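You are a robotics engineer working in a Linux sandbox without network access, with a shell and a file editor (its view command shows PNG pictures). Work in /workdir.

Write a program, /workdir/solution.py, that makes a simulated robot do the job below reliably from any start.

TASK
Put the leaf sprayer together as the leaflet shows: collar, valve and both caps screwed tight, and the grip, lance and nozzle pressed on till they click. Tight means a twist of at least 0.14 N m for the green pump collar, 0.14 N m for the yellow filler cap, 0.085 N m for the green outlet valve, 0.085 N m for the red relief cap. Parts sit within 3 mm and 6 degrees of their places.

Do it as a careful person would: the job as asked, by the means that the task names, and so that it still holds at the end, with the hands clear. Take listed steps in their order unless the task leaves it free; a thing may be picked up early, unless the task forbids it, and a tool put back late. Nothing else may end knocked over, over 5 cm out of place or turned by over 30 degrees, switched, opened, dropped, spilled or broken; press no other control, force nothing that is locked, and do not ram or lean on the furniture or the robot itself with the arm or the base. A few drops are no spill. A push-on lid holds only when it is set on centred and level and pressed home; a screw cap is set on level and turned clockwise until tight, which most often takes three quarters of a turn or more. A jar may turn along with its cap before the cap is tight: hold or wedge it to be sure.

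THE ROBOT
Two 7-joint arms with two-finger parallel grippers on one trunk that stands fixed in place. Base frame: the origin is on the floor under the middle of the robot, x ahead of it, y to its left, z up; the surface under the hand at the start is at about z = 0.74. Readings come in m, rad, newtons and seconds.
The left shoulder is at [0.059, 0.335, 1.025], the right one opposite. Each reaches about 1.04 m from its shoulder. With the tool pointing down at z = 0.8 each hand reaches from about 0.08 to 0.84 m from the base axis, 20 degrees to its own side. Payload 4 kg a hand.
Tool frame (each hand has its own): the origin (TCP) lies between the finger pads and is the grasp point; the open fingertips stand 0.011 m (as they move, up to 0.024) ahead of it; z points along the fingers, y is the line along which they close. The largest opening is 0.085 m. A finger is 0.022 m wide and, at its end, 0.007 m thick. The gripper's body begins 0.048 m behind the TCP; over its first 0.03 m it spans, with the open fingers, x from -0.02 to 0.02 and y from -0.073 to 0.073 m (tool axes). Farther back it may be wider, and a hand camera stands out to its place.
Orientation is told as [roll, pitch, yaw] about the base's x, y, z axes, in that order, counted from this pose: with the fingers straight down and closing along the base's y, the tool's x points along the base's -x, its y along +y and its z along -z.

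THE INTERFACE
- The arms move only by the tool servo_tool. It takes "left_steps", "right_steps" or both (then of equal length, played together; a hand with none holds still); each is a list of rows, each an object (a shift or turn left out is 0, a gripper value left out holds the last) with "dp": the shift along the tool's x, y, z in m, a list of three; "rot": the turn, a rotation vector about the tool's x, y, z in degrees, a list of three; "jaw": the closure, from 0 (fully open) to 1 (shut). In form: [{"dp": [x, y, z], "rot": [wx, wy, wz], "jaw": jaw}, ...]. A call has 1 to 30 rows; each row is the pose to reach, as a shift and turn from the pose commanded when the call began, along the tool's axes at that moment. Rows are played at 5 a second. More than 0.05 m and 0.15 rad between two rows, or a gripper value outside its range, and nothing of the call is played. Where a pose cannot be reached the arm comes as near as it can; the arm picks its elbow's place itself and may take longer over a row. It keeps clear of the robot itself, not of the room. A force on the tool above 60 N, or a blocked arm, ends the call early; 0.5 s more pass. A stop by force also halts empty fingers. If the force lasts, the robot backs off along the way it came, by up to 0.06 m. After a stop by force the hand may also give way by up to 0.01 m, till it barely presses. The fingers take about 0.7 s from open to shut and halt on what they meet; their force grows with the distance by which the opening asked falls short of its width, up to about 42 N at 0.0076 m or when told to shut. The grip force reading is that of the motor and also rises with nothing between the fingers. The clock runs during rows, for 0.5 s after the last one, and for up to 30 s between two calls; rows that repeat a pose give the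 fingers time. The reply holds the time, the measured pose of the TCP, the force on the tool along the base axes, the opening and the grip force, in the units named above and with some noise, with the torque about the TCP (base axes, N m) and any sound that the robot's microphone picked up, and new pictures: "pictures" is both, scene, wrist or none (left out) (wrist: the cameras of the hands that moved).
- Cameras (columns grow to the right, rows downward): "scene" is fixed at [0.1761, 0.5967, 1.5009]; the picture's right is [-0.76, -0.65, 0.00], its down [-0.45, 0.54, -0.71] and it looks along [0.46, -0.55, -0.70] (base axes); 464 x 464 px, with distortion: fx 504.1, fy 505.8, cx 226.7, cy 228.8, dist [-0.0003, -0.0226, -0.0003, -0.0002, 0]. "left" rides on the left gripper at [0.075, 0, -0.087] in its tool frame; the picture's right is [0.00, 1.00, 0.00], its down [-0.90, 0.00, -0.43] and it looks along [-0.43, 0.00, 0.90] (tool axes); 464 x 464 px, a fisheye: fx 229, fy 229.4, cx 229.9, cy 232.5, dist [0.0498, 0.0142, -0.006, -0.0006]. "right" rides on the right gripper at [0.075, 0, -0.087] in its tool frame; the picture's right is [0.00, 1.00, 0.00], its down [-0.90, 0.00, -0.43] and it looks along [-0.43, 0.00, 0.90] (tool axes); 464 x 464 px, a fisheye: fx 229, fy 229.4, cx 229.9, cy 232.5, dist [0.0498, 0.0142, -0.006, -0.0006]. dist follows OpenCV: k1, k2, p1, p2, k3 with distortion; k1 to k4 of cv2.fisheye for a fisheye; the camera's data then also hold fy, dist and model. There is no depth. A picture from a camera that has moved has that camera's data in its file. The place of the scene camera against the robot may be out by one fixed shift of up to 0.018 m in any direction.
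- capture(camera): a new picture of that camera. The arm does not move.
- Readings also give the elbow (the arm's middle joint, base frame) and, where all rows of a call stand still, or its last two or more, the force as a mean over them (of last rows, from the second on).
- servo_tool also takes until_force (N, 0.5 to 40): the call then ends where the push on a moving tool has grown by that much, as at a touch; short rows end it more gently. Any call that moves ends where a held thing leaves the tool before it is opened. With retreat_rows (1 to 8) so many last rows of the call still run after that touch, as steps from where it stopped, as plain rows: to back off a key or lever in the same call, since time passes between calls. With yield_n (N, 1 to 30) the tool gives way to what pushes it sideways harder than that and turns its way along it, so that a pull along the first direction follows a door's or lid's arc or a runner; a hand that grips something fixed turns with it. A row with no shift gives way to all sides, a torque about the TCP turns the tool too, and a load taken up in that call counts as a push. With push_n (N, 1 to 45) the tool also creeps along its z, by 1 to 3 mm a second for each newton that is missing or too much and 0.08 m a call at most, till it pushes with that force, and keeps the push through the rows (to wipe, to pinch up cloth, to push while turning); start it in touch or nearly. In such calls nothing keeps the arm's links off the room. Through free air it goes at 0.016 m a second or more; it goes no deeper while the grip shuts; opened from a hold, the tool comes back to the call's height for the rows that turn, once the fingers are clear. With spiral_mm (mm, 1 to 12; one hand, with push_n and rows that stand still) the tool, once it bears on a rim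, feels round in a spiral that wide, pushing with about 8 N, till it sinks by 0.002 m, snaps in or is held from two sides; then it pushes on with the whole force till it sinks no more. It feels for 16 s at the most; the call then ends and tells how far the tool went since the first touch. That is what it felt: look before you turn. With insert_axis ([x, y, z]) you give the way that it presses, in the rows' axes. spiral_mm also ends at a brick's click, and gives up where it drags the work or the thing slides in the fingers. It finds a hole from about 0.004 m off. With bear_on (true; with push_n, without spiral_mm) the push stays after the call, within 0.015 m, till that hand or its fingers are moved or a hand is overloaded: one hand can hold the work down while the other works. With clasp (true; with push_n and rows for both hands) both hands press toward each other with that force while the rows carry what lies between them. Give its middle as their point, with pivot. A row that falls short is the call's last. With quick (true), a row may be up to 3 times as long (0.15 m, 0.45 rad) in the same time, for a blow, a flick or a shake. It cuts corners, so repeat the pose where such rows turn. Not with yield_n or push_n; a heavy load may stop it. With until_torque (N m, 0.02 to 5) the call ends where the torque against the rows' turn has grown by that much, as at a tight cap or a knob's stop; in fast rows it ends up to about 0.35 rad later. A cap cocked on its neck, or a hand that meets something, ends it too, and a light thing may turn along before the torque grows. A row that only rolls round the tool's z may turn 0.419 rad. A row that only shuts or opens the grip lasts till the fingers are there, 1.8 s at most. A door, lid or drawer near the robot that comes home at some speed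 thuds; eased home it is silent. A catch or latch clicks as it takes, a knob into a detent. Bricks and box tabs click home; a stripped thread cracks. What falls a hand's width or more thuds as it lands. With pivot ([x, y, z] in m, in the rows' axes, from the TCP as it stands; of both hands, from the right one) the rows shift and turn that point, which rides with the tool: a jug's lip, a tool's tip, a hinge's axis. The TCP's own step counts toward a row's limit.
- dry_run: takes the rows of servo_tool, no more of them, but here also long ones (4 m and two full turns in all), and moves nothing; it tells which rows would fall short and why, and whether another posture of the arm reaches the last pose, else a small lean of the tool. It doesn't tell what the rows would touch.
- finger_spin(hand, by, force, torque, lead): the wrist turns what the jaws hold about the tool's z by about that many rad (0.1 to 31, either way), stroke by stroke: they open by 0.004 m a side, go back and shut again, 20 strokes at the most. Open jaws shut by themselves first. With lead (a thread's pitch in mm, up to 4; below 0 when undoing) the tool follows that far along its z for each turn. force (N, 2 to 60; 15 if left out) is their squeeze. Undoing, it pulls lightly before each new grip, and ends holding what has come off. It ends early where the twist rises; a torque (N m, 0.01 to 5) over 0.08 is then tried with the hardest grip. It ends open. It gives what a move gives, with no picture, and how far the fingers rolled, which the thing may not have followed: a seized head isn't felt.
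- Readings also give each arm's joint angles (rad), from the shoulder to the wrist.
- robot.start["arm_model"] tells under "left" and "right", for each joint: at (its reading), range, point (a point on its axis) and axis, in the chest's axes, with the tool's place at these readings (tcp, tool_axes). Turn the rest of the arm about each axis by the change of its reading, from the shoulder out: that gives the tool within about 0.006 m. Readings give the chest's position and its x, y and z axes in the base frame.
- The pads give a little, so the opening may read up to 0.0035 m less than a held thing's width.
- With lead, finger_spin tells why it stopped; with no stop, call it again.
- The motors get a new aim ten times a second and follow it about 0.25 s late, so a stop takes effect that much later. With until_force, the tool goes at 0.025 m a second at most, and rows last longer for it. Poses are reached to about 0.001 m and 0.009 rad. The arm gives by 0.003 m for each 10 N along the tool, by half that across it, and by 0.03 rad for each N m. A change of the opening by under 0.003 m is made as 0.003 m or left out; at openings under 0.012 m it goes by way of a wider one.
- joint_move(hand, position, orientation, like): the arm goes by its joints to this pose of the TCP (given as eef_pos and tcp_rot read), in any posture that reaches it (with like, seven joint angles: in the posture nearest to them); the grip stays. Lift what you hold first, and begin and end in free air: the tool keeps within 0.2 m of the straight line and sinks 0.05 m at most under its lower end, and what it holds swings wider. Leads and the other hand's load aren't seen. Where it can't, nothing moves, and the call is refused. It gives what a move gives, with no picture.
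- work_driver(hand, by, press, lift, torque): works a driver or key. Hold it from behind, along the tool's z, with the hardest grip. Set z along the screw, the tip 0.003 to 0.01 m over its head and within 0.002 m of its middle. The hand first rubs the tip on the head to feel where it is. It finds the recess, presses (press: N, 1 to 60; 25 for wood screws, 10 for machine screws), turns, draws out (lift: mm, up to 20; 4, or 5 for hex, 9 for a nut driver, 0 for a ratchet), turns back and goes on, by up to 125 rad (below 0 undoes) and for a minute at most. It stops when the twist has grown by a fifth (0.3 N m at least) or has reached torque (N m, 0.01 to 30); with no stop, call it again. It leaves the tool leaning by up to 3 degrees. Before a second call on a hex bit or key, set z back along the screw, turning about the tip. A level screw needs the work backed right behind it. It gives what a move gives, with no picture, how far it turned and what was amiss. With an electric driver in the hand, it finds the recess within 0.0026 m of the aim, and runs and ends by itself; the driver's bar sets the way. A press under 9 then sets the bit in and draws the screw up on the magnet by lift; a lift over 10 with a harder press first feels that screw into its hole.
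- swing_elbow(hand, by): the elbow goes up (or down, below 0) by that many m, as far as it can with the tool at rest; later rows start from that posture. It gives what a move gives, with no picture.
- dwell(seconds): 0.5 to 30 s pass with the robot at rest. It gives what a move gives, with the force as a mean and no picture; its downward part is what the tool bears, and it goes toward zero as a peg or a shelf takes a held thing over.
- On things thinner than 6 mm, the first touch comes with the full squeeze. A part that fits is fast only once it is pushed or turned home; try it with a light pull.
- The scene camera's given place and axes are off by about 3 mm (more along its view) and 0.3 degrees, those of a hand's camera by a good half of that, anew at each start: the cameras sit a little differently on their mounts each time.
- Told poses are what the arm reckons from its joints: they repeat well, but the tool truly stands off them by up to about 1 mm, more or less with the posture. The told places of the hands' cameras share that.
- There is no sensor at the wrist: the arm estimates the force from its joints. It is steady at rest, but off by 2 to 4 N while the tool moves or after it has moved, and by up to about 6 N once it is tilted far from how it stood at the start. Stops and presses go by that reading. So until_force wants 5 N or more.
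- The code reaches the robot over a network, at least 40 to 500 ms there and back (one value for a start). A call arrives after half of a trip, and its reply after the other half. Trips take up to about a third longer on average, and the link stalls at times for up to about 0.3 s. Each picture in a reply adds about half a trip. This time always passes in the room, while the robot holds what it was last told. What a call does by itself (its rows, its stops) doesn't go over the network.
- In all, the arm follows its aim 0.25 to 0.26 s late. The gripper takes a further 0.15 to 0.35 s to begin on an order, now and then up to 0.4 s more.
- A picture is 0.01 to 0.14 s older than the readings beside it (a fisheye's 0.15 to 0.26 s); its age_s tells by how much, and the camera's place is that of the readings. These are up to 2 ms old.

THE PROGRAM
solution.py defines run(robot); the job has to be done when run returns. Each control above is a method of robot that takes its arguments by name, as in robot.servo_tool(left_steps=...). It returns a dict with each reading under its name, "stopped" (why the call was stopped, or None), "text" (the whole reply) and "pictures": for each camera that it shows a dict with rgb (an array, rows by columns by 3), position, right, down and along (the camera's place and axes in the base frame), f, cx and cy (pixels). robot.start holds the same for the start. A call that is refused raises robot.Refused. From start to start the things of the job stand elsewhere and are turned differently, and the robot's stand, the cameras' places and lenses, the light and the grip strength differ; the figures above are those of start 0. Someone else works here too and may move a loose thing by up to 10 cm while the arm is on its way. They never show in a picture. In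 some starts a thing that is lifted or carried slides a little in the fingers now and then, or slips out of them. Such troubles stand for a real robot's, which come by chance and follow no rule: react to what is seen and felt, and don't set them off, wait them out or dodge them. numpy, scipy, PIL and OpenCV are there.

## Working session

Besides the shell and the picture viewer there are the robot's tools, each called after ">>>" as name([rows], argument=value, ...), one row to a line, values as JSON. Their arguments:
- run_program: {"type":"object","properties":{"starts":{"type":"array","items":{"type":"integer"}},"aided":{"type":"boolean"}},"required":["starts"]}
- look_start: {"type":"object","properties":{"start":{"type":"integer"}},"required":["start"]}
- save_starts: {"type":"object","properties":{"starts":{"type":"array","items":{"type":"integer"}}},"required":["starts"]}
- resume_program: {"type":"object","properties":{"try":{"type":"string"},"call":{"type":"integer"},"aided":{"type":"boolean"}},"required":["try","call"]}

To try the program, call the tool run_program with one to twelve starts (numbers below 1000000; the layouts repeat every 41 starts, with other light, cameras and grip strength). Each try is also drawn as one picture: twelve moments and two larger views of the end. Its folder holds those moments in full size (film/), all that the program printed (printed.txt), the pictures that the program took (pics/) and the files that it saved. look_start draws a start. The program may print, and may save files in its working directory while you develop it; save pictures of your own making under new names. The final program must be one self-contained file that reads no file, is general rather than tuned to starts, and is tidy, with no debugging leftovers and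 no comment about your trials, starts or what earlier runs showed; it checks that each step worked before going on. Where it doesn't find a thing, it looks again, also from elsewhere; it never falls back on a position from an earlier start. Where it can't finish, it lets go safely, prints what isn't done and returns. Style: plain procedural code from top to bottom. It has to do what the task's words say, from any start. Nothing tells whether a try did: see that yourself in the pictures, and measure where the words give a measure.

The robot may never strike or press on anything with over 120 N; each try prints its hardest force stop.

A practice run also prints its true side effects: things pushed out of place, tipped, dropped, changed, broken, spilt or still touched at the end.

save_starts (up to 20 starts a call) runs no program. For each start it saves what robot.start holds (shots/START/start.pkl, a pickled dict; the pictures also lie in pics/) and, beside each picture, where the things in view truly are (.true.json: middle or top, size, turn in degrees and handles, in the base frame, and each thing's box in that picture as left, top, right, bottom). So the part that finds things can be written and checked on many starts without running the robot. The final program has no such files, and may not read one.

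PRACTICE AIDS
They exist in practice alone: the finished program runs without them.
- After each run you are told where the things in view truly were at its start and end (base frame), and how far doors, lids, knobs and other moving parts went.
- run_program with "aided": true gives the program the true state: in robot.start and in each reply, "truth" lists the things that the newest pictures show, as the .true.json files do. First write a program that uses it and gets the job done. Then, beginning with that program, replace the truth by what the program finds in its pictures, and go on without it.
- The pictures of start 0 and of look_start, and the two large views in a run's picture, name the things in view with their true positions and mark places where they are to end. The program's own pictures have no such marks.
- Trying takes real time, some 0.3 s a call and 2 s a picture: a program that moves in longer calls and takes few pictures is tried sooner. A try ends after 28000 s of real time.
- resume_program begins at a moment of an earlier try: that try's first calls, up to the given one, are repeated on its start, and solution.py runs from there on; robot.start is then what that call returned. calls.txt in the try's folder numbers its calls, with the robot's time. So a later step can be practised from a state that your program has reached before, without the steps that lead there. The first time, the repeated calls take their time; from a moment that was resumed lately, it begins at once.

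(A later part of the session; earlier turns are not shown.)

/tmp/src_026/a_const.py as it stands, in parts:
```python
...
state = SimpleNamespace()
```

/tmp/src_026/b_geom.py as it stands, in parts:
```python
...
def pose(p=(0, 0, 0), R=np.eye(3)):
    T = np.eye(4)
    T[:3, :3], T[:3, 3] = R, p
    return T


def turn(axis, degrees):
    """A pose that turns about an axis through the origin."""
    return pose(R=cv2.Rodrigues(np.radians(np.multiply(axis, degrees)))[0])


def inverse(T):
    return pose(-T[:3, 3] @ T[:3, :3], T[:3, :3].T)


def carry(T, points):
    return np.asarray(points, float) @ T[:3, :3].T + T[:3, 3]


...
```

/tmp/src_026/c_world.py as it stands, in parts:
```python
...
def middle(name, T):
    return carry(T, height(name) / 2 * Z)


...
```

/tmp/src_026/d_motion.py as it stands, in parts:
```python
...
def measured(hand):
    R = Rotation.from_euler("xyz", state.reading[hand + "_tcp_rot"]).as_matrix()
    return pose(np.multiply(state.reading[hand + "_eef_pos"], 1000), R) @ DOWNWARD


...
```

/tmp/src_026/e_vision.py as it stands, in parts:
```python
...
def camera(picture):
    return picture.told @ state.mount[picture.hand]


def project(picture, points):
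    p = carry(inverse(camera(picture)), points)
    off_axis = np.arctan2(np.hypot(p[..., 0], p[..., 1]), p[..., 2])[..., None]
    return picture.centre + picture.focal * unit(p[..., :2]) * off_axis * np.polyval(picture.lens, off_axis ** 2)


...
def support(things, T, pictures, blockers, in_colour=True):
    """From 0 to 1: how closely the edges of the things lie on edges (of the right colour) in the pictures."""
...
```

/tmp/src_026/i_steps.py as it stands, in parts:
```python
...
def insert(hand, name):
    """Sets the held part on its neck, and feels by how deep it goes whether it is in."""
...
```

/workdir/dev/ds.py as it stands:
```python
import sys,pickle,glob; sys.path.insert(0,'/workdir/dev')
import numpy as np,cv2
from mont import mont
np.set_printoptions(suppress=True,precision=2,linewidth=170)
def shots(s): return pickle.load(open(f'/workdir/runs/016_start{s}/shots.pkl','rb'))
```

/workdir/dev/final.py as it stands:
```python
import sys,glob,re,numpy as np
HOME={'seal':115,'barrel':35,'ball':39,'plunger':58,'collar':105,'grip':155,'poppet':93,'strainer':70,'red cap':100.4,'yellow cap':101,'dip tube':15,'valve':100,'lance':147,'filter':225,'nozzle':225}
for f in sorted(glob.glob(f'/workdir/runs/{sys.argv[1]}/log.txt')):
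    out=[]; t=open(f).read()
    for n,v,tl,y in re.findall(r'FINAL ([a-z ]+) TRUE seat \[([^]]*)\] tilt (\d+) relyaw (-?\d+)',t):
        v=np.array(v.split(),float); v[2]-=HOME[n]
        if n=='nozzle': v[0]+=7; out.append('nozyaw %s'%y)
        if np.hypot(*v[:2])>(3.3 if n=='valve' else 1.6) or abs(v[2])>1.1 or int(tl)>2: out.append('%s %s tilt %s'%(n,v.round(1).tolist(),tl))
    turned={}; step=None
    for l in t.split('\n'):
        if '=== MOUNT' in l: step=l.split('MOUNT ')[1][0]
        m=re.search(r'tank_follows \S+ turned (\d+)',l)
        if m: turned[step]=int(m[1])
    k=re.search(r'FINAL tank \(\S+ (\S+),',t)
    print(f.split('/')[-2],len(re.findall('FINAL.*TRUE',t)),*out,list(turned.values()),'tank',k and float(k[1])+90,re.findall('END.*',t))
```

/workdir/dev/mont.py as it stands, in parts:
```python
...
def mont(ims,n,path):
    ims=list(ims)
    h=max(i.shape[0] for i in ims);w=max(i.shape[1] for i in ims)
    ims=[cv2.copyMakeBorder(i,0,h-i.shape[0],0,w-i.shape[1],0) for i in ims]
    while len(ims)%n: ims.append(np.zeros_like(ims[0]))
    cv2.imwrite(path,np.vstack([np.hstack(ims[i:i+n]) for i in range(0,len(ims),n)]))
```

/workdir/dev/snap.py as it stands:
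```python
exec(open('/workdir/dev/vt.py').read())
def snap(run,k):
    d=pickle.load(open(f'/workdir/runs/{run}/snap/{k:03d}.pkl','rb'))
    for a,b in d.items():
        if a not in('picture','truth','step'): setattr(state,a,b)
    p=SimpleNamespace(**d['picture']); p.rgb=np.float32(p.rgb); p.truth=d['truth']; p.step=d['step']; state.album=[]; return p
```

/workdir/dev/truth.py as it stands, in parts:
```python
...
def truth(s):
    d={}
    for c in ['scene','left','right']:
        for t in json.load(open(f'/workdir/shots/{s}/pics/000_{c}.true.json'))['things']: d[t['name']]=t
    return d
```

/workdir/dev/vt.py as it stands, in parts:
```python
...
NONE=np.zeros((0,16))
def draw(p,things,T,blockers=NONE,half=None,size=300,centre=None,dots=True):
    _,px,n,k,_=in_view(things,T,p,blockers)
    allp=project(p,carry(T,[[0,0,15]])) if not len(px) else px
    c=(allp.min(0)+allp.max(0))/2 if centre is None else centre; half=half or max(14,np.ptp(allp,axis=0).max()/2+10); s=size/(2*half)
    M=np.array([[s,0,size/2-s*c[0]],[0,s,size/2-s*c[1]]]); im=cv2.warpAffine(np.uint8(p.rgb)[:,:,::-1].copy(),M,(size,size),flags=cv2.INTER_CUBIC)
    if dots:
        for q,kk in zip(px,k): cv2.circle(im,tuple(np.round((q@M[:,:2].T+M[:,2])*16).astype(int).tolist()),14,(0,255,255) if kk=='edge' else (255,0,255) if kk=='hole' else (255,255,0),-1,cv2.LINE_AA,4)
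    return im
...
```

```bash
cd /workdir; python dev/final.py '026*'; grep -H "look_at_spout pics" runs/026*/log.txt | cut -c1-200; grep -H "LEANT\|HEADROOM" runs/026*/log.txt | cut -c1-200; for s in 75 70 62; do echo == $s; grep -B4 -A3 -m1 "TROUBLE" runs/026_start$s/log.txt | cut -c1-330; done
```

```text
026_start55 13 nozyaw 0 [728, 727, 724, 739] tank -15.0 ['END real 2484 cpu 154']
026_start62 14 ball [0.4, 1.3, 0.0] tilt 3 nozyaw 0 [732, 730, 731, 750] tank -19.0 ['END real 2445 cpu 171']
026_start70 14 ball [2.3, -0.7, 0.0] tilt 1 filter [0.5, -0.5, -0.1] tilt 4 nozyaw -1 nozzle [0.0, 0.5, 0.4] tilt 5 [723, 739, 728, 720] tank -16.0 ['END real 2717 cpu 181']
026_start71 15 ball [-1.0, -1.9, 0.0] tilt 4 nozyaw 0 [726, 727, 726, 723] tank -20.0 ['END real 2470 cpu 159']
026_start74 14 ball [-1.6, -1.0, 0.0] tilt 41 nozyaw 0 [724, 727, 726, 720] tank -18.0 ['END real 2307 cpu 149']
026_start75 15 nozyaw 0 [733, 732, 726, 724] tank -21.0 ['END real 2452 cpu 178']
026_start76 15 ball [1.0, 0.0, 0.0] tilt 6 nozyaw -1 [724, 735, 732, 744] tank -16.0 ['END real 2831 cpu 167']
026_start79 15 ball [1.0, 0.9, 0.0] tilt 5 grip [-1.9, 0.0, -0.1] tilt 1 nozyaw 1 [724, 727, 726, 728] tank -18.0 ['END real 2399 cpu 159']
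026_start80 15 ball [0.2, 0.7, 0.0] tilt 8 grip [-1.3, -1.0, -0.1] tilt 1 nozyaw 1 [726, 728, 724, 750] tank -20.0 ['END real 2424 cpu 158']
026_start84 15 nozyaw 0 [724, 731, 726, 753] tank -22.0 ['END real 2459 cpu 162']
runs/026_start55/log.txt: 910.1  look_at_spout pics 1 yaw before 164.8 after 164.5 err [ 0.2 -0.7 -0.1] tilt 0/1 yaw 164/-105
runs/026_start62/log.txt: 867.9  look_at_spout pics 1 yaw before 160.8 after 161.7 err [ 0.5  1.  -0.2] tilt 0/1 yaw 162/-108
runs/026_start71/log.txt: 987.0  look_at_spout pics 1 yaw before 160.2 after 161.2 err [-0.2  0.3 -1.1] tilt 0/0 yaw 161/-109
runs/026_start74/log.txt: 869.9  look_at_spout pics 1 yaw before 161.5 after 160.9 err [ 0.9 -0.3  0.9] tilt 0/1 yaw 161/-109
runs/026_start75/log.txt: 955.8  look_at_spout pics 1 yaw before 158.8 after 160.0 err [-0.2  1.4  0.6] tilt 0/2 yaw 160/-110
runs/026_start76/log.txt:1064.6  look_at_spout pics 1 yaw before 162.8 after 160.7 err [-0.1  0.9  0.1] tilt 0/1 yaw 161/-109
runs/026_start79/log.txt: 867.1  look_at_spout pics 1 yaw before 161.7 after 159.2 err [0.4 0.6 1. ] tilt 0/1 yaw 159/-110
runs/026_start80/log.txt: 916.9  look_at_spout pics 1 yaw before 160.9 after 161.3 err [-0.4  0.3 -0.2] tilt 0/0 yaw 161/-109
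runs/026_start84/log.txt: 876.0  look_at_spout pics 1 yaw before 158.2 after 160.7 err [ 0.6 -0.2  0.9] tilt 0/0 yaw 161/-109
== 75
 837.0  #449 servo l 1  p [ -67.4 -314.2   29.7] sl 16 yaw 73.7 F [ 0.1 -0.3 -1.2] Tz 0.09 w 14.7 q [ 1.2 -0.2  1.1  2.1]  
 838.4  #450 servo l 4  p [ -67.7 -313.9   63.9] sl 16 yaw 73.7 F [ 0.2  0.1 -1. ] Tz -0.07 w 14.7 q [ 1.2 -0.2  1.1  2.1]  
 838.4 > insert left filter
 841.8  #451 servo l 17  p [ -24.  -154.9  308.3] sl 16 yaw 85.6 F [-0.9  0.2 -2.2] Tz -0.08 w 0.0 q [ 0.9 -0.2  1.6  2.3] HEARD thud STOP stopped in row 11 (left hand): the held thing left the tool; the commanded pose is now the measured one
 841.8  TROUBLE in travel the left hand was stopped on its way
 841.8  TROUBLE in insert the left hand was stopped on its way
 841.8 > recover filter
 841.8  > put_away left
== 70
 780.6  #377 servo r 1  p [ 171.8 -316.1  124.2] sl 8 yaw -45.1 F [-1.4 -0.8  2.2] Tz 0.10 w 18.7 q [ 0.9 -0.   1.1  0.8]  
 782.1  #378 servo r 4  p [ 171.8 -316.1  159.3] sl 8 yaw -45.1 F [-0.1  0.8  0.4] Tz -0.01 w 18.7 q [ 0.9 -0.   1.2  0.8]  
 782.1 > insert right dip tube
 784.6  #379 servo r 14  p [ 129.8 -170.3  277. ] sl 8 yaw -30.8 F [ 0.8 -2.   0.7] Tz -0.05 w 0.0 q [ 0.9 -0.1  1.6  0.8] HEARD thud STOP stopped in row 8 (right hand): the held thing left the tool; the commanded pose is now the measured one
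 784.6  TROUBLE in travel the right hand was stopped on its way
 784.6  TROUBLE in insert the right hand was stopped on its way
 784.6 > recover dip tube
 784.6  > put_away right
== 62
 856.4  picture 148
 856.4  look_in_hand sup 0.59 moved [-0.6  0.1 -0.2] [-0.  0. -0.] err [ 0.6  0.9 -0. ] tilt 0/1 yaw 161/-108 | before err [ 0.7  0.9 -0.6] tilt 0/1 yaw 161/-108
 856.4  > look_at_spout
 861.1  #495 servo l 19  p [-18.2  11.7 341.1] sl 24 yaw -129.2 F [-2.   1.1 -1.7] Tz -0.01 w 24.0 q [ 0.6 -0.1  1.2  0.1]  
 861.1  TROUBLE in travel no free way for the left hand
 863.2  #496 servo l 3  p [-30.3  15.4 334.3] sl 36 yaw -128.7 F [-1.6  0.5 -1.4] Tz -0.11 w 24.0 q [ 0.5 -0.1  0.7  0.1]  
 863.2  picture 149
 863.2  > park left
```

```bash
cd /workdir; sed -n '/=== MOUNT nozzle/,$p' runs/026_start70/log.txt | cut -c1-260 | head -70; echo; sed -n '/=== MOUNT nozzle/,$p' runs/026_start62/log.txt | cut -c1-260 | head -44; ls runs/026_start62; grep -n "^49[5-7]" runs/026_start62/calls.txt | cut -c1-400
```

```text
1090.8 === MOUNT nozzle call 512
1090.8 plan_move right slant 45 lean 45 w 24+16 cpu 0.5
1090.8 > take nozzle
1090.8  > park left
1096.7   #513 servo l 17  p [-270.8  452.5  250.7] sl 0 yaw -90.1 F [-0.1  0.1 -1.6] Tz 0.07 w 24.0 q [ 0.4 -0.1  1.3  0.5]  
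1100.3  #514 servo r 14  p [  54.2 -268.6   58.6] sl 46 yaw -176.5 F [ 0.4 -0.5  1.8] Tz -0.14 w 39.6 q [ 1.   0.   1.2 -0.7]  
1100.3  picture 149
1100.3  look_closely True sup 0.55 err [-0.1 -0.5 -0.6] tilt 90/90 yaw 4/4 cpu 1.2
1100.3  TROUBLE in take the nozzle lies otherwise than it seemed
1100.3 > recover nozzle
1100.3  > relocate_tank
1107.8   #516 servo r 23  p [-14.4 -10.5 225.3] sl 0 yaw -70.0 F [ 1.8 -0.2  0.5] Tz -0.08 w 39.6 q [ 0.9  0.   1.6 -0.3]  
1107.8   picture 150
1107.8   track_tank True sup 0.67 at [611.4  46.7 746.7] -16.4 err [ 1.4 -0.8 -1.9] -0.4 cpu 0.1
1107.8  > check_seat filter
1107.8   track_tank True sup 0.67 at [611.4  46.7 746.6] -16.4 err [ 1.4 -0.8 -2. ] -0.4 cpu 0.1
1107.8   look_at_seat True [ 0.4  0.  -0.9] tilt 0.8 sup 0.91 TRUE seat [ -0.2  -1.7 224.9] tilt 0 relyaw 156 cpu 0.0
1107.8 === MOUNT nozzle call 517
1107.8 plan_move right slant 45 lean 45 w 24+16 cpu 0.4
1107.8 > take nozzle
1114.8  #518 servo r 23  p [  50.8 -268.4   59.9] sl 45 yaw -175.9 F [ 0.8 -2.1  1.3] Tz -0.09 w 39.6 q [ 1.   0.   1.2 -0.7]  
1114.8  picture 151
1114.8  look_closely True sup 0.52 err [ 0.1 -1.4 -0.5] tilt 90/90 yaw 4/4 cpu 1.1
1119.4  #520 servo r 11 {'until_force': 7} p [  40.3 -239.4   28.1] sl 45 yaw -176.0 F [ 0.3 -2.4  0.6] Tz -0.19 w 39.6 q [ 1.   0.   1.1 -0.7]  
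1120.8  #521 servo r 1  p [  40.6 -239.7   28.6] sl 45 yaw -176.0 F [ 0.5 -2.9  0.8] Tz -0.17 w 23.3 q [ 1.   0.   1.1 -0.7]  
1122.3  #522 servo r 4  p [  40.8 -240.    64. ] sl 45 yaw -176.0 F [ 0.6 -1.3  1.5] Tz -0.04 w 23.3 q [ 0.9  0.   1.1 -0.7]  
1122.3 > insert right nozzle
1129.2  #523 servo r 26  p [ 47.7 -44.9 302.4] sl 45 yaw -14.9 F [ 0.4 -2.4  2.9] Tz -0.17 w 23.3 q [ 0.8 -0.4  1.2  1.1]  
1130.9  #524 servo r 5  p [ 39.9 -13.5 276.5] sl 45 yaw 1.7 F [ 0.  -1.7  1.8] Tz -0.26 w 23.3 q [ 0.9 -0.5  1.1  1.4]  
1130.9  picture 152
1130.9  look_in_hand sup 0.85 moved [-0.   1.   8.4] [ 2.1  5.7 -1.8] err [ 0.6  4.9 -3.6] tilt 6/0 yaw 166/-104 | before err [-0.2  0.7  2. ] tilt 0/0 yaw 164/-104
1132.6  #526 servo r 2  p [ 40.  -17.8 284.2] sl 39 yaw -0.8 F [ 1.1 -0.3  2.7] Tz -0.05 w 23.3 q [ 0.8 -0.4  1.2  1.3]  
1132.6  picture 153
1132.6  look_in_hand sup 0.87 moved [ 0.1 -0.1  0.2] [ 0.2 -0.  -0.3] err [ 0.2  4.7 -4. ] tilt 0/5 yaw 164/-107 | before err [ 0.4  4.5 -3.9] tilt 0/5 yaw 164/-107
1132.6  track_tank True sup 0.82 at [611.4  50.6 748.4] -16.2 err [ 1.3  3.1 -0.2] -0.2 cpu 0.1
1137.2  #528 servo r 16 {'until_force': 7} p [ 39.3 -16.2 252. ] sl 39 yaw -1.1 F [0.6 0.4 7.1] Tz 0.01 w 23.3 q [ 0.8 -0.4  1.1  1.3]  
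1137.2  lower z 228.1 cpu 0.0
1137.2 > press right
1139.2  #529 servo r 6  p [ 39.2 -16.2 249.1] sl 39 yaw -1.2 F [ 1.1 -0.3 14.7] Tz 0.08 w 23.3 q [ 0.8 -0.4  1.1  1.4]  
1141.2  #530 servo r 6  p [ 38.9 -16.3 244.5] sl 39 yaw -1.3 F [ 1.5 -0.6 21.3] Tz 0.06 w 23.3 q [ 0.8 -0.4  1.1  1.4] HEARD snap 
1142.9  #531 servo r 4  p [ 39.2 -16.4 244.7] sl 39 yaw -1.3 F [-0.1 -1.2  3. ] Tz -0.21 w 23.3 q [ 0.8 -0.4  1.1  1.4]  
1142.9 press True cpu 0.0
1144.2 #532 servo r 1  p [ 38.6 -16.1 244.4] sl 40 yaw -1.2 F [ 0.7 -1.7  2.2] Tz -0.02 w 31.7 q [ 0.8 -0.5  1.   1.4]  
1145.8 #533 servo r 4  p [ 46.2 -43.6 279.3] sl 40 yaw -1.4 F [ 0.3 -1.3  1.6] Tz -0.07 w 31.7 q [ 0.8 -0.5  1.1  1.4]  
1145.8 > park left
1147.0  #534 servo l 2  p [-268.2  451.5  250.8] sl 0 yaw -90.1 F [ 0.5 -1.4 -1.5] Tz 0.09 w 24.0 q [ 0.4 -0.1  1.3  0.5]  
1147.0 > park right
1151.9  #535 servo r 20  p [  44.3 -622.6  252.2] sl 0 yaw -0.2 F [ 0.1 -0.3  1.4] Tz -0.07 w 31.7 q [ 0.5 -0.2  1.3  2. ]  
1156.6 #536 servo r 19  p [-28.4 -49.5 311.4] sl 24 yaw 92.4 F [ 0.  -1.2  3. ] Tz -0.10 w 31.7 q [ 0.5 -0.6  1.   2.3]  
1156.6 picture 154
1156.6 > park right
1161.7  #538 servo r 19  p [  44.7 -623.1  252.5] sl 0 yaw -0.0 F [-0.1 -0.6  1.1] Tz 0.00 w 31.7 q [ 0.5 -0.2  1.3  2. ]  
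1166.4 #539 servo l 19  p [-55.8   0.1 311.6] sl 24 yaw 32.5 F [0.3 0.6 0.8] Tz -0.13 w 24.0 q [ 0.3  0.2  0.9 -2.5]  
1166.4 picture 155
1170.5 #541 servo l 13  p [ -9.8 -14.6 319.5] sl 0 yaw -50.2 F [ 0.9 -0.6 -1.3] Tz -0.03 w 24.0 q [ 0.8 -0.1  1.8 -1.2]  
1170.5 picture 156
1170.5 FINAL seal TRUE seat [  1.    0.  115.4] tilt 0 relyaw -148
1170.5 FINAL barrel TRUE seat [ 1.   0.  35.4] tilt 0 relyaw 64
1170.5 FINAL ball TRUE seat [ 2.3 -0.7 39. ] tilt 1 relyaw 167
1170.5 FINAL plunger TRUE seat [ 1.   0.  57.9] tilt 1 relyaw -57
1170.5 FINAL collar TRUE seat [  1.    0.  104.9] tilt 0 relyaw 72
1170.5 FINAL grip TRUE seat [  0.7   1.  154.9] tilt 1 relyaw 28
1170.5 FINAL poppet TRUE seat [ 1.6  0.  93.4] tilt 0 relyaw 144
1170.5 FINAL strainer 
1170.5 FINAL red cap TRUE seat [  0.4   0.7 100.4] tilt 0 relyaw -71
1170.5 FINAL yellow cap TRUE seat [  0.4   0.3 100.9] tilt 0 relyaw 37
1170.5 FINAL dip tube TRUE seat [ 0.5 -0.5 15.4] tilt 0 relyaw -109
1170.5 FINAL valve TRUE seat [-0.3  2.4 99.9] tilt 0 relyaw -63
1170.5 FINAL lance TRUE seat [  0.5  -0.5 146.9] tilt 0 relyaw -54
1170.5 FINAL filter TRUE seat [  0.5  -0.5 224.9] tilt 4 relyaw 161

 835.7 === MOUNT nozzle call 486
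 835.7 plan_move right slant 14 lean 68 w 24+16 cpu 0.6
 835.7 > take nozzle
 835.7  > park left
 841.8   #487 servo l 20  p [-368.   520.5  254.4] sl 0 yaw -89.9 F [-0.4 -0.1  0.5] Tz -0.01 w 24.0 q [0.4 0.1 1.3 0.6]  
 844.8  #488 servo r 12  p [ 149.9 -400.3   67.3] sl 14 yaw -147.0 F [-0.6  0.7  0.3] Tz -0.10 w 39.5 q [ 0.8  0.3  0.8 -0.3]  
 844.8  picture 147
 844.8  look_closely True sup 0.62 err [ 1.2 -0.6 -1.2] tilt 73/74 yaw -157/-124 cpu 1.1
 848.8  #490 servo r 11 {'until_force': 7} p [ 158.1 -393.2   24.5] sl 14 yaw -146.7 F [-0.3 -0.6  0.7] Tz -0.02 w 39.5 q [ 0.9  0.3  0.7 -0.3]  
 850.0  #491 servo r 1  p [ 158.1 -393.2   24.8] sl 14 yaw -146.7 F [-0.3 -0.4  0.8] Tz -0.01 w 24.0 q [ 0.9  0.3  0.7 -0.3]  
 851.3  #492 servo r 4  p [ 158.  -392.4   59.6] sl 14 yaw -146.7 F [-0.2  0.6  0.2] Tz -0.23 w 24.0 q [ 0.9  0.3  0.8 -0.3]  
 851.3 > insert right nozzle
 856.4  #493 servo r 20  p [ 44.1 -16.7 273.7] sl 68 yaw -171.8 F [-0.7 -0.9 -1.3] Tz -0.38 w 24.0 q [ 1.1 -0.1  1.6 -1.2]  
 856.4  picture 148
 856.4  look_in_hand sup 0.59 moved [-0.6  0.1 -0.2] [-0.  0. -0.] err [ 0.6  0.9 -0. ] tilt 0/1 yaw 161/-108 | before err [ 0.7  0.9 -0.6] tilt 0/1 yaw 161/-108
 856.4  > look_at_spout
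 861.1  #495 servo l 19  p [-18.2  11.7 341.1] sl 24 yaw -129.2 F [-2.   1.1 -1.7] Tz -0.01 w 24.0 q [ 0.6 -0.1  1.2  0.1]  
 861.1  TROUBLE in travel no free way for the left hand
 863.2  #496 servo l 3  p [-30.3  15.4 334.3] sl 36 yaw -128.7 F [-1.6  0.5 -1.4] Tz -0.11 w 24.0 q [ 0.5 -0.1  0.7  0.1]  
 863.2  picture 149
 863.2  > park left
 867.9   #498 servo l 19  p [-365.8  522.6  253.3] sl 0 yaw -89.9 F [-1.8  0.  -0.9] Tz -0.05 w 24.0 q [0.4 0.2 1.3 0.6]  
 867.9  look_at_spout pics 1 yaw before 160.8 after 161.7 err [ 0.5  1.  -0.2] tilt 0/1 yaw 162/-108
 867.9  track_tank True sup 0.71 at [654.8 -52.3 748.1] -19.0 err [ 0.5  0.6 -0.5] 0.0 cpu 0.3
 871.7  #499 servo r 16 {'until_force': 7} p [ 44.2 -16.3 245.7] sl 69 yaw -172.2 F [-1.4 -2.1  1.3] Tz -0.19 w 24.0 q [ 1.1 -0.   1.6 -1.2]  STOP stopped in row 15 (right hand): the force on the tool changed by as much as was asked; the commanded pose now lie
 871.7  lower z 233.4 cpu 0.0
 871.7 > press right
 873.7  #500 servo r 7  p [ 43.8 -16.5 242.2] sl 69 yaw -172.4 F [-1.  -1.9 11.2] Tz -0.45 w 24.0 q [ 1.1 -0.   1.6 -1.2]  
 875.5  #501 servo r 6  p [ 43.9 -16.9 237.2] sl 69 yaw -172.7 F [ 1.9 -0.4 17.1] Tz -0.64 w 24.0 q [ 1.1 -0.   1.6 -1.2] HEARD snap 
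 876.8  #502 servo r 4  p [ 44.  -16.9 237.3] sl 69 yaw -172.8 F [-2.5  0.1  0.7] Tz -0.62 w 24.0 q [ 1.1 -0.   1.6 -1.2]  
 876.8 press True cpu 0.0
 878.0 #503 servo r 1  p [ 44.  -17.2 236.8] sl 69 yaw -172.7 F [-2.6  0.1 -1.1] Tz -0.39 w 31.5 q [ 1.1 -0.   1.6 -1.1]  
 879.4 #504 servo r 4  p [ 62.5 -54.9 253. ] sl 69 yaw -172.8 F [-1.3 -1.4 -1.5] Tz -0.42 w 31.5 q [ 1.1 -0.   1.7 -1.2]  
 879.4 > park left
 880.4  #505 servo l 2  p [-363.1  523.3  252. ] sl 0 yaw -90.0 F [-1.8  0.2 -0.8] Tz -0.06 w 24.0 q [0.4 0.2 1.3 0.6]  
 880.4 > park right
 884.0  #506 servo r 15  p [  -0.5 -537.8  251.3] sl 0 yaw -159.9 F [ 0.2 -0.1  0.6] Tz -0.28 w 31.5 q [ 0.5  0.5  1.3 -0.5]  
 887.7 #507 servo r 15  p [-47.7 -31.1 311.4] sl 24 yaw 147.5 F [ 0.4 -0.8 -0.8] Tz -0.06 w 31.5 q [ 0.4  0.5  1.  -2.3]  
 887.7 picture 150
 887.7 > park right
 891.4  #509 servo r 15  p [  -0.2 -537.   251.7] sl 0 yaw -159.9 F [ 1.7  0.8 -0.2] Tz 0.00 w 32.0 q [ 0.5  0.4  1.3 -0.5]  
 896.7 #510 servo l 23  p [-58.9 114.1 301. ] sl 21 yaw 112.0 F [-2.   0.7 -0.5] Tz -0.14 w 24.0 q [ 0.6 -0.5  1.1  2.1]  
 898.3 #511 servo l 5  p [-51.8  22.3 311.8] sl 24 yaw 88.0 F [-1.4  0.9 -0.9] Tz -0.08 w 24.0 q [ 0.6 -0.6  1.1  2.3]  
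 898.3 picture 151
calls.txt
film
film.png
log.txt
pics
printed.txt
snap
solution.py
stops.txt
495:495 861.1 s servo_tool
496:496 863.2 s servo_tool
497:497 863.3 s capture
```

```bash
cd /workdir; grep "calibrate" runs/026_start70/log.txt; grep -h "look_in_hand" runs/026_start70/log.txt | cut -c1-200; cat dev/vt.py | tail -25; export OMP_NUM_THREADS=1; python dev/pics.py 026_start70:152,153,151
```

```text
  21.1  calibrate [ 2.3 -2.9  0.1] [0.6 1.7 0.2] white [196.3 185.2 171.8] cpu 0.6
  49.0  calibrate [ 1.2  0.2 -1.2] [ 0.2 -0.2 -0.2] white [194.1 190.4 179. ] cpu 0.6
 104.4  look_in_hand sup 0.80 moved [-0.3  0.5 -0.1] [0. 0. 0.] err [ 0.   1.2 -1.3] tilt 0/1 | before err [ 0.6  1.3 -1.5] tilt 0/1
 133.8  look_in_hand sup 0.45 moved [-0.4  0.   0.1] [-0. -0. -0.] err [-1.   0.6 -0.2] tilt 0/1 | before err [-1.   0.7  0.2] tilt 0/1
 162.2  look_in_hand sup 0.29 moved [ 0.  -0.   0.4] [0. 0. 0.] err [-0.2  0.1 -0.2] tilt 0/1 | before err [-0.3  0.   0.2] tilt 0/1
 181.2  look_in_hand sup 0.80 moved [-0.   0.4  0.1] [-0.1 -0.  -0. ] err [ 0.5  0.7 -0.2] tilt 0/0 | before err [ 0.3  1.  -0.1] tilt 0/0
 227.2  look_in_hand sup 0.69 moved [-0.1 -0.1 -0.3] [ 0. -0.  0.] err [ 0.4 -0.1 -0. ] tilt 0/0 | before err [ 0.2 -0.2 -0.3] tilt 0/0
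 352.9  look_in_hand sup 0.66 moved [ 0.  -0.1  0.4] [-0. -0.  0.] err [-1.3  0.1  0.4] tilt 0/1 | before err [-1.3  0.   0.8] tilt 0/1
 382.4  look_in_hand sup 0.67 moved [-0.   0.2 -0.1] [-0. -0. -0.] err [-0.9  0.7 -0.8] tilt 0/0 | before err [-0.9  1.  -0.9] tilt 0/0
 413.1  look_in_hand sup 0.38 moved [-0.1 -0.2  0. ] [-0.1 -0.2  0.2] err [0.7 1.  1.4] tilt 90/91 | before err [0.8 1.3 1.4] tilt 90/91
 448.8  look_in_hand sup 0.53 moved [-3.7  0.5  7.9] [0.1 1.4 0.1] err [-1.5  4.9 -5.2] tilt 1/1 | before err [0.5 0.1 2.3] tilt 0/1
 450.7  look_in_hand sup 0.52 moved [0.  0.7 0.1] [-0.  0. -0.] err [-0.4  5.7 -5.4] tilt 0/2 | before err [-1.   5.5 -5.3] tilt 0/2
 485.5  look_in_hand sup 0.84 moved [-0.1  0.1 -1.3] [ 0.  0. -0.] err [-0.4  1.  -1.8] tilt 0/1 | before err [-0.3  1.  -3.1] tilt 0/1
 659.6  look_in_hand sup 0.83 moved [-3.7  0.7  6.4] [-0.1 -0.9 -0. ] err [ 1.6 -0.6 -6. ] tilt 1/0 | before err [-1.7  1.2  0.4] tilt 0/0
 661.6  look_in_hand sup 0.86 moved [0.  0.2 0.3] [-0. -0. -0.] err [ 1.7 -1.  -6.1] tilt 0/1 | before err [ 1.6 -1.1 -5.8] tilt 0/1
 827.4  look_in_hand sup 0.32 moved [ 0.5 -0.   0. ] [-0.  -0.  -0.2] err [0.1 4.5 1.2] tilt 0/1 | before err [-0.   4.5  1.7] tilt 0/1
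 876.0  look_in_hand sup 0.42 moved [0.2 0.1 1.2] [0.  0.1 0. ] err [ 1.1  2.6 -1.5] tilt 0/0 | before err [ 1.2  2.8 -0.3] tilt 0/0
 913.0  look_in_hand sup 0.57 moved [-2.  -0.1 -0.1] [-0.  0.  0.] err [ 4.   0.9 -4.9] tilt 0/0 | before err [ 4.1  0.9 -2.8] tilt 0/0
 924.9  look_in_hand sup 0.62 moved [-0.1  0.  -0. ] [ 0. -0.  0.] err [ 3.4  0.1 -5. ] tilt 0/1 | before err [ 3.4  0.1 -4.9] tilt 0/1
1052.9  look_in_hand sup 0.51 moved [-0.1 -0.1 -0.2] [ 0.1 -0.1  0. ] err [-0.2  0.7  0. ] tilt 0/0 | before err [-0.1  0.5 -0.2] tilt 0/0
1082.9  look_in_hand sup 0.12 moved [-0.   0.  -0.2] [0. 0. 0.] err [ 0.7  1.8 -0.7] tilt 0/0 | before err [ 0.7  1.8 -0.9] tilt 0/0
1130.9  look_in_hand sup 0.85 moved [-0.   1.   8.4] [ 2.1  5.7 -1.8] err [ 0.6  4.9 -3.6] tilt 6/0 yaw 166/-104 | before err [-0.2  0.7  2. ] tilt 0/0 yaw 164/-104
1132.6  look_in_hand sup 0.87 moved [ 0.1 -0.1  0.2] [ 0.2 -0.  -0.3] err [ 0.2  4.7 -4. ] tilt 0/5 yaw 164/-107 | before err [ 0.4  4.5 -3.9] tilt 0/5 yaw 164/-107
def true_tank(P):
    t=[p.truth['sprayer tank'] for p in P if 'sprayer tank' in p.truth][0]
    return pose(np.array([*t['centre'][:2],0])*1000+[0,25.5,BOARD_TOP])
NONE=np.zeros((0,16))
def draw(p,things,T,blockers=NONE,half=None,size=300,centre=None,dots=True):
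    _,px,n,k,_=in_view(things,T,p,blockers)
    allp=project(p,carry(T,[[0,0,15]])) if not len(px) else px
    c=(allp.min(0)+allp.max(0))/2 if centre is None else centre; half=half or max(14,np.ptp(allp,axis=0).max()/2+10); s=size/(2*half)
    M=np.array([[s,0,size/2-s*c[0]],[0,s,size/2-s*c[1]]]); im=cv2.warpAffine(np.uint8(p.rgb)[:,:,::-1].copy(),M,(size,size),flags=cv2.INTER_CUBIC)
    if dots:
        for q,kk in zip(px,k): cv2.circle(im,tuple(np.round((q@M[:,:2].T+M[:,2])*16).astype(int).tolist()),14,(0,255,255) if kk=='edge' else (255,0,255) if kk=='hole' else (255,255,0),-1,cv2.LINE_AA,4)
    return im
def label(im,t): cv2.putText(im,t,(2,12),0,.42,(0,0,0),3); cv2.putText(im,t,(2,12),0,.42,(255,255,255),1); return im
def prepared(s):
    P=load_set(s); K=true_tank(P)
    for h in HANDS:
        V=[p for p in P if p.tag=='tank' and p.hand==h]
        if not V: continue
        state.tank=state.board=fit({'tank':np.eye(4)},K,V,NONE,[15,15,.5,.1,.1,8],reaches=(8,5,3,2,1.5),with_camera=True); balance_white(V)
    return P
def truth_of(p_list,name):
    return [p.truth[TRUE[name]] for p in p_list if TRUE[name] in p.truth][-1]
def err(name,T,t):
    c=carry(T,[7*(name=='nozzle'),0,height(name)/2]); return c-np.array(t['centre'])*1000, angle(T[:3,2],Z), t['tilt']
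reset()
026_start70 152 
026_start70 153 
026_start70 151 
```

View /tmp/m.png

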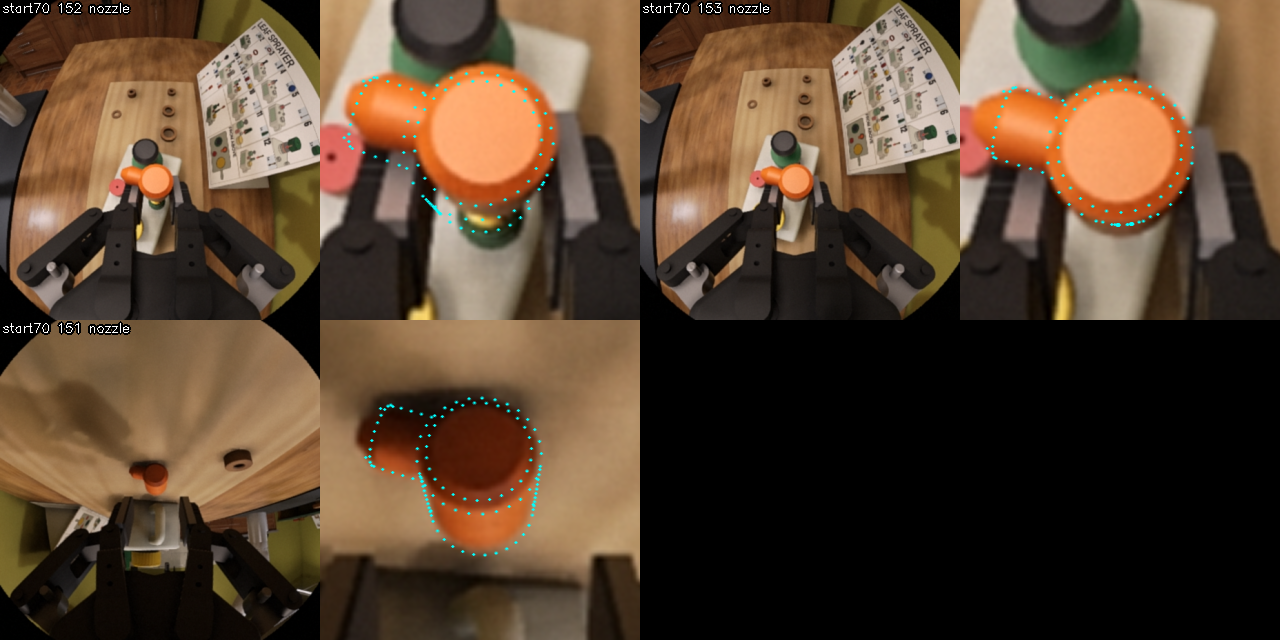

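```bash
cd /workdir; head -40 runs/026_start70/log.txt | cut -c1-200; for f in runs/02[0-6]*/log.txt; do echo -n "${f:5:12} "; grep -h " calibrate" $f | sed 's/.*calibrate//; s/white.*//' | tr '\n' '|'; echo; done
```

```text
   0.0 > survey
   0.0  picture 1
   0.0  picture 2
   0.0  > park left
   5.4   #1 servo l 21  p [-112.   443.6  285.5] sl 0 yaw -65.7 F [-0.1 -1.  -0.1] Tz 0.25 w 85.2 q [0.4 0.3 1.3 0. ]  
   9.6   #2 servo l 17  p [-123.8  515.2  252.9] sl 0 yaw -179.8 F [ 0.4 -0.5  0.1] Tz -0.12 w 85.2 q [ 0.4 -0.1  1.3  2. ]  
  13.1  #3 servo r 13  p [  2.7 -17.7 169.2] sl 0 yaw 10.1 F [-0.7 -0.3  1.6] Tz 0.14 w 85.2 q [ 1.  -0.   1.5  1.2]  
  13.1  picture 3
  13.1  track_tank True sup 0.89 at [608.6  47.  747.3] -0.1 err [-1.4 -3.5 -1.3] -0.1 cpu 0.0
  17.2  #5 servo r 14  p [-18.5  -0.4 169.7] sl 0 yaw -90.0 F [ 1.  -1.1  1.1] Tz -0.18 w 85.2 q [ 0.9  0.3  1.4 -0.5]  
  17.2  picture 4
  17.2  track_tank True sup 0.88 at [608.8  53.6 747.4] 0.2 err [-1.2  3.1 -1.2] 0.2 cpu 0.0
  21.1  #7 servo r 13  p [-12.2  10.8 171.2] sl 12 yaw -170.5 F [ 1.8 -0.2  2.5] Tz -0.03 w 85.2 q [ 0.8  0.6  1.1 -1.8]  
  21.1  picture 5
  21.1  track_tank True sup 0.91 at [612.8  53.5 747.2] -0.1 err [ 2.8  3.  -1.4] -0.1 cpu 0.0
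  21.1  calibrate [ 2.3 -2.9  0.1] [0.6 1.7 0.2] white [196.3 185.2 171.8] cpu 0.6
  23.8  #9 servo r 6  p [ 92.9 -89.6 207.5] sl 12 yaw 169.3 F [0.4 0.8 1.1] Tz -0.20 w 85.2 q [ 0.9  0.6  1.3 -1.9]  
  23.8  picture 6
  26.4  #11 servo r 7  p [  78.7 -314.1  210.2] sl 0 yaw 150.2 F [-0.1  0.1  1.4] Tz -0.11 w 85.2 q [ 0.9  0.7  1.5 -1.9]  
  26.4  picture 7
  29.1  #13 servo r 6  p [-121.2 -314.3  210.2] sl 0 yaw 149.9 F [-1.  -1.2  1.9] Tz -0.08 w 85.2 q [ 0.5  0.8  1.1 -1.9]  
  29.1  picture 8
  31.9  #15 servo r 8  p [-147.2  -71.7  209.8] sl 0 yaw 170.0 F [-0.5 -0.4 -0.2] Tz 0.06 w 85.2 q [ 0.6  0.7  1.2 -2.1]  
  31.9  picture 9
  31.9  > park right
  36.5   #17 servo r 16  p [-131.8 -610.   254.9] sl 0 yaw -160.0 F [-0.2 -0.3  1.7] Tz -0.05 w 85.2 q [ 0.5  0.6  1.3 -0.5]  
  40.7  #18 servo l 17  p [  8.4  15.7 169.5] sl 0 yaw 150.0 F [ 0.1 -0.3  0.1] Tz 0.08 w 85.2 q [ 0.9 -0.2  1.3  1.6]  
  40.7  picture 10
  40.7  track_tank True sup 0.89 at [611.2  50.6 747.6] -0.2 err [ 1.2  0.1 -1. ] -0.2 cpu 0.0
  44.9  #20 servo l 14  p [-17.1   6.  170. ] sl 0 yaw -110.2 F [ 0.9 -0.4  0.6] Tz 0.00 w 85.2 q [ 0.8  0.2  1.3 -0. ]  
  44.9  picture 11
  44.9  track_tank True sup 0.90 at [610.1  51.8 747.8] -0.2 err [ 0.1  1.3 -0.8] -0.2 cpu 0.0
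  49.0  #22 servo l 14  p [ -3.5 -18.2 170.4] sl 0 yaw -10.0 F [ 0.5 -0.5  0.9] Tz 0.10 w 85.2 q [ 0.9  0.6  1.4 -1.6]  
  49.0  picture 12
  49.0  track_tank True sup 0.90 at [608.6  50.7 747.2] -0.1 err [-1.4  0.2 -1.4] -0.1 cpu 0.0
  49.0  calibrate [ 1.2  0.2 -1.2] [ 0.2 -0.2 -0.2] white [194.1 190.4 179. ] cpu 0.6
  51.6  #24 servo l 5  p [ 78.9  86.2 204.6] sl 12 yaw -30.4 F [-1.2 -1.1  0.7] Tz 0.12 w 85.2 q [ 0.8  0.5  1.2 -1.1]  
  51.6  picture 13
  54.5  #26 servo l 8  p [ 72.3 312.6 209.4] sl 0 yaw 9.9 F [ 0.1 -1.  -0.5] Tz 0.06 w 85.2 q [ 0.9  0.6  1.5 -1.4]  
  54.5  picture 14
020_start13/  [-0.5  0.3  2.5] [-0.3  0.6  0.4] | [-1.9  0.9 -2. ] [1.3 0.3 0.1] |
020_start15/  [0.9 0.6 3.4] [ 0.3 -0.2 -0.1] | [ 0.4  0.  -0.3] [1.8 0.3 0.3] |
020_start17/  [-0.7  0.3 -0.4] [0.1 0.8 0.4] | [-1.1  1.9  0.6] [ 0.8 -0.6 -0.3] |
020_start2/l  [ 0.1  0.8 -1.2] [-0.7  0.1 -0.5] | [ 0.2 -0.2  1.2] [0.6 0.4 0.1] |
020_start20/  [ 1.6  0.9 -2. ] [ 0.1  0.2 -0. ] | [ 0.1 -0.6 -3.3] [ 0.8 -0.8 -0.3] |
020_start26/  [-0.5  1.   2. ] [0.8 0.3 0.2] | [ 0.3  1.4 -0.2] [0.6 0.1 0. ] |
020_start3/l  [0.6 0.  3. ] [-0.1  0.9  0.1] | [ 0.3  1.2 -1.6] [-0.4  0.1  0. ] |
020_start32/  [ 0.1 -0.4 -0.7] [ 0.2  0.1 -0. ] | [ 0.4  0.7 -2.2] [0.4 0.6 0.1] |
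020_start34/  [ 0.6 -0.2 -1.8] [0.5 0.8 0.1] | [ 0.5  0.5 -0.9] [0.3 1.1 0.9] |
020_start36/  [0.5 0.1 0.1] [-0.3  1.  -0.1] | [ 1.2 -0.1 -3.5] [0.6 0.6 0.2] |
020_start5/l  [ 1.6 -1.   4.2] [-0.7  0.1 -0.1] | [ 1.1  0.9 -4.4] [0.9 1.4 0.4] |
020_start8/l  [-0.8  1.6 -0.3] [-1.2 -0.7 -0.2] | [1.7 1.8 2.5] [0.9 1.4 0.4] |
021_start11/  [-0.7 -0.5 -0.5] [ 1.   0.1 -0.2] | [-1.   0.4 -1.6] [ 0.1 -0.1  0. ] |
021_start14/  [ 1.   0.3 -4.1] [ 1.  -0.2 -0.1] | [1.4 0.6 0.7] [1.5 0.5 0. ] |
021_start16/  [0.9 1.6 0.4] [ 0.4  0.3 -0.1] | [ 0.3  0.3 -1. ] [0.7 0.1 0. ] |
021_start21/  [-0.2 -0.5 -5.5] [0.2 0.3 0.1] | [ 0.6  1.2 -0.8] [0.2 0.2 0.2] |
021_start23/  [1.2 0.3 0.5] [ 0.4  1.3 -0.2] | [1.3 0.6 0.2] [-0.5  1.5  0.5] |
021_start24/  [ 1.1 -0.8 -0.6] [-0.6 -0.2 -0.2] | [ 0.9 -0.6 -3.7] [ 1.1  0.6 -0. ] |
021_start25/  [-0.3  0.6 -1.9] [0.9 0.2 0.1] | [-0.7  0.7  1.3] [ 0.  -0.5 -0. ] |
021_start27/  [-0.8 -0.4 -1.9] [ 0.8 -0.3 -0. ] | [-0.   1.4  1.3] [-0.3  0.7  0.4] |
021_start28/  [0.3 1.1 2.9] [-0.6  0.3  0.1] | [0.1 0.7 3.7] [0.6 1.9 0.4] |
021_start4/l  [ 0.8  0.5 -0.4] [0.8 1.5 0.6] | [1.5 0.4 1.7] [0.2 0.3 0.2] |
022_start14/  [ 1.   0.3 -4.1] [0.8 0.2 0. ] | [1.5 0.6 0.6] [ 1.4  0.5 -0.3] |
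022_start21/  [-0.1 -0.6 -5.5] [0.1 0.3 0.1] | [ 0.5  1.1 -0.7] [0.2 0.3 0.1] |
022_start28/  [0.2 1.3 2.7] [-0.6  0.5  0.2] | [0.3 0.9 3.2] [0.8 1.6 0.4] |
022_start30/  [-0.2  0.8 -1.3] [-0.  -0.3  0. ] | [-0.  -0.7 -2.4] [ 0.9 -0.2 -0. ] |
022_start31/  [-1.9  1.4 -3.4] [-0.3  0.2  0.3] | [ 2.1 -0.  -1.2] [-0.3  0.9  0.7] |
022_start35/  [ 1.  -0.6 -2. ] [-0.4  0.8  0.2] | [-0.5 -0.6  1.1] [-0.7  0.6  0.2] |
022_start37/  [-1.1 -0.7  2.6] [-1.5  0.4  0.3] | [0.4 0.3 0.5] [1.3 1.2 0.6] |
022_start38/  [-0.2  0.4 -1.4] [ 0.8  0.9 -0. ] | [0.2 1.9 3.7] [-0.9 -0.8 -0.6] |
022_start39/  [ 0.5 -1.2  1.1] [ 0.2 -0.2 -0.2] | [0.5 2.5 0.3] [-0.3  1.1  0.7] |
022_start40/  [-1.1  0.4 -1.2] [-1.4  0.3  0.1] | [-0.3  0.1 -3.3] [ 2.3 -0.3 -0.3] |
023_start35/  [ 0.9 -0.6 -1.9] [-0.3  0.9  0.2] | [-0.4 -0.7  0.8] [-0.7  0.5  0.2] |
023_start38/  [ 0.5 -0.  -1.1] [0.2 0.6 0.2] | [-0.3  2.1  2.9] [-0.4 -0.4 -0.7] |
023_start42/  [ 1.5 -0.4 -1.3] [-0.9 -0.2 -0.2] | [ 0.3  0.3 -2.8] [0.3 0.3 0.3] |
023_start43/  [0.8 0.1 2.1] [-0.6  0.2  0. ] | [-1.   0.9  0.3] [-0.1  0.3  0.3] |
023_start46/  [0.3 1.6 3. ] [-1.  -0.5 -0.3] | [ 1.2  1.  -1.6] [0.5 1.3 0. ] |
023_start47/  [ 1.2  1.8 -1.4] [ 0.6 -0.2 -0.2] | [-0.4  0.2  2.5] [-0.4  0.5  0.4] |
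023_start49/  [ 0.1 -0.   0.5] [0.3 0.7 0.2] | [ 0.1  2.1 -1.1] [ 0.3 -0.1 -0.1] |
023_start50/  [0.3 0.2 0.2] [1.  0.3 0.1] | [-0.6  0.9 -0.1] [-0.3  0.1  0. ] |
023_start53/  [-1.3 -0.2 -1.2] [0.4 0.2 0.2] | [ 0.6  0.2 -1.5] [0.  1.2 0.3] |
023_start54/  [-0.7 -0.4 -1.3] [ 1.9 -0.6 -0.1] | [ 0.2  0.9 -1.7] [ 0.8  0.1 -0. ] |
025_start44/  [0.9 0.  3.4] [-0.6  0.9 -0.1] | [-0.4  0.1 -1.7] [-0.   0.4 -0.5] |
025_start45/  [-1.4 -0.2  3.9] [ 0.6 -0.4 -0.1] | [ 0.2  0.3 -2.5] [0.8 0.1 0.1] |
025_start46/  [-0.1  1.4  2.8] [-1.3 -0.1  0.1] | [ 1.2  0.9 -1.5] [0.4 1.2 0.3] |
025_start47/  [ 1.4  1.9 -1.3] [ 0.7 -0.8 -0.5] | [-0.4  0.2  2.3] [-0.2  0.5  0.3] |
025_start48/  [ 1.1 -0.6 -0.4] [-0.7 -0.1 -0.2] | [-0.1 -0.   1.8] [ 1.2  0.2 -0.2] |
025_start51/  [-0.2 -1.3 -0.2] [ 0.4 -0.1 -0.1] | [ 1.1  1.2 -3. ] [0.4 0.9 0.4] |
025_start52/  [-0.  -1.8  5.3] [0.2 0.6 0.2] | [ 1.6  1.1 -0.2] [ 0.6  0.1 -0.1] |
025_start54/  [-0.5 -0.4 -1. ] [ 2.4 -0.9 -0.3] | [ 0.2  0.9 -1.6] [0.4 0.3 0.1] |
025_start64/  [ 0.4  2.3 -0.2] [-0.8 -0.1 -0.3] | [ 0.7  1.4 -0.1] [0.6 1.1 0.4] |
025_start67/  [-1.2  0.  -2.4] [ 0.6 -0.   0. ] | [2.  1.1 0.1] [0.5 0.7 0.3] |
026_start55/  [-0.4  0.3  0.7] [0.6 0.2 0.1] | [ 0.8 -0.2 -1.2] [1.6 0.5 0.2] |
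026_start62/  [-0.8 -0.   3.7] [0.5 0.3 0.4] | [0.8 2.1 2.8] [ 0.2 -0.6 -0.2] |
026_start70/  [ 2.3 -2.9  0.1] [0.6 1.7 0.2] | [ 1.2  0.2 -1.2] [ 0.2 -0.2 -0.2] |
026_start71/  [-1.6  2.8  3.7] [ 0.6 -0.3 -0.1] | [-0.9  1.3  1.5] [-0.9 -0.8 -0.3] |
026_start74/  [-0.4  0.7 -0.1] [0.3 0.3 0.2] | [ 0.5  1.5 -2.4] [-0.1  0.4  0.7] |
026_start75/  [-0.3  0.7  0.1] [-0.6 -1.1 -0.4] | [ 1.1  0.3 -1. ] [0.8 1.5 0.6] |
026_start76/  [ 0.9 -0.8  1.8] [0.4 0.3 0. ] | [-0.5  1.8 -0.5] [0.1 1.1 0.2] |
026_start79/  [0.6 0.2 2.1] [-0.6  0.8 -0.1] | [ 1.3  2.9 -0.1] [-0.4  0.2 -0.3] |
026_start80/  [1.1 0.7 1.2] [-0.4  0.2 -0. ] | [-0.7  2.8 -0.4] [ 0.3  0.3 -0. ] |
026_start84/  [ 0.4 -1.   3.2] [ 0.8  0.6 -0.2] | [-1.  -1.2  0.5] [0.4 0.8 0.4] |
```

```bash
cd /workdir; export OMP_NUM_THREADS=1; cat > /tmp/z.py <<'E'
import sys; sys.path.insert(0,'/workdir/dev')
exec(open('/workdir/dev/snap.py').read()); from mont import mont
p=snap('026_start70',152); h='right'; n,H=state.held[h]; T=measured(h)@H; th={n:np.eye(4)}
t=p.truth['orange nozzle']; print(t); c=project(p,middle(n,T))
print('cam in part frame',carry(inverse(T),camera(p)[:3,3]))
ims=[draw(p,th,T,NONE,size=420,half=45,centre=c,dots=False),draw(p,th,T,NONE,size=420,half=45,centre=c)]
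U=pose(np.array(t['centre'])*1000)@turn(Z,t['yaw']-90)@pose((-7,0,-17)); ims.append(draw(p,th,U,NONE,size=420,half=45,centre=c))
print(support(th,T,[p],NONE,False),support(th,U,[p],NONE,False))
mont(ims,3,'/tmp/m.png')
E
python /tmp/z.py
```

```text
{'name': 'orange nozzle', 'centre': [0.639, 0.038, 1.022], 'size': [0.024, 0.038, 0.034], 'yaw': -104.0, 'tilt': 0, 'foot_top_z': [1.005, 1.039]}
cam in part frame [ -8.96  17.88 131.92]
0.40932619084908456 0.3748509236610204
```

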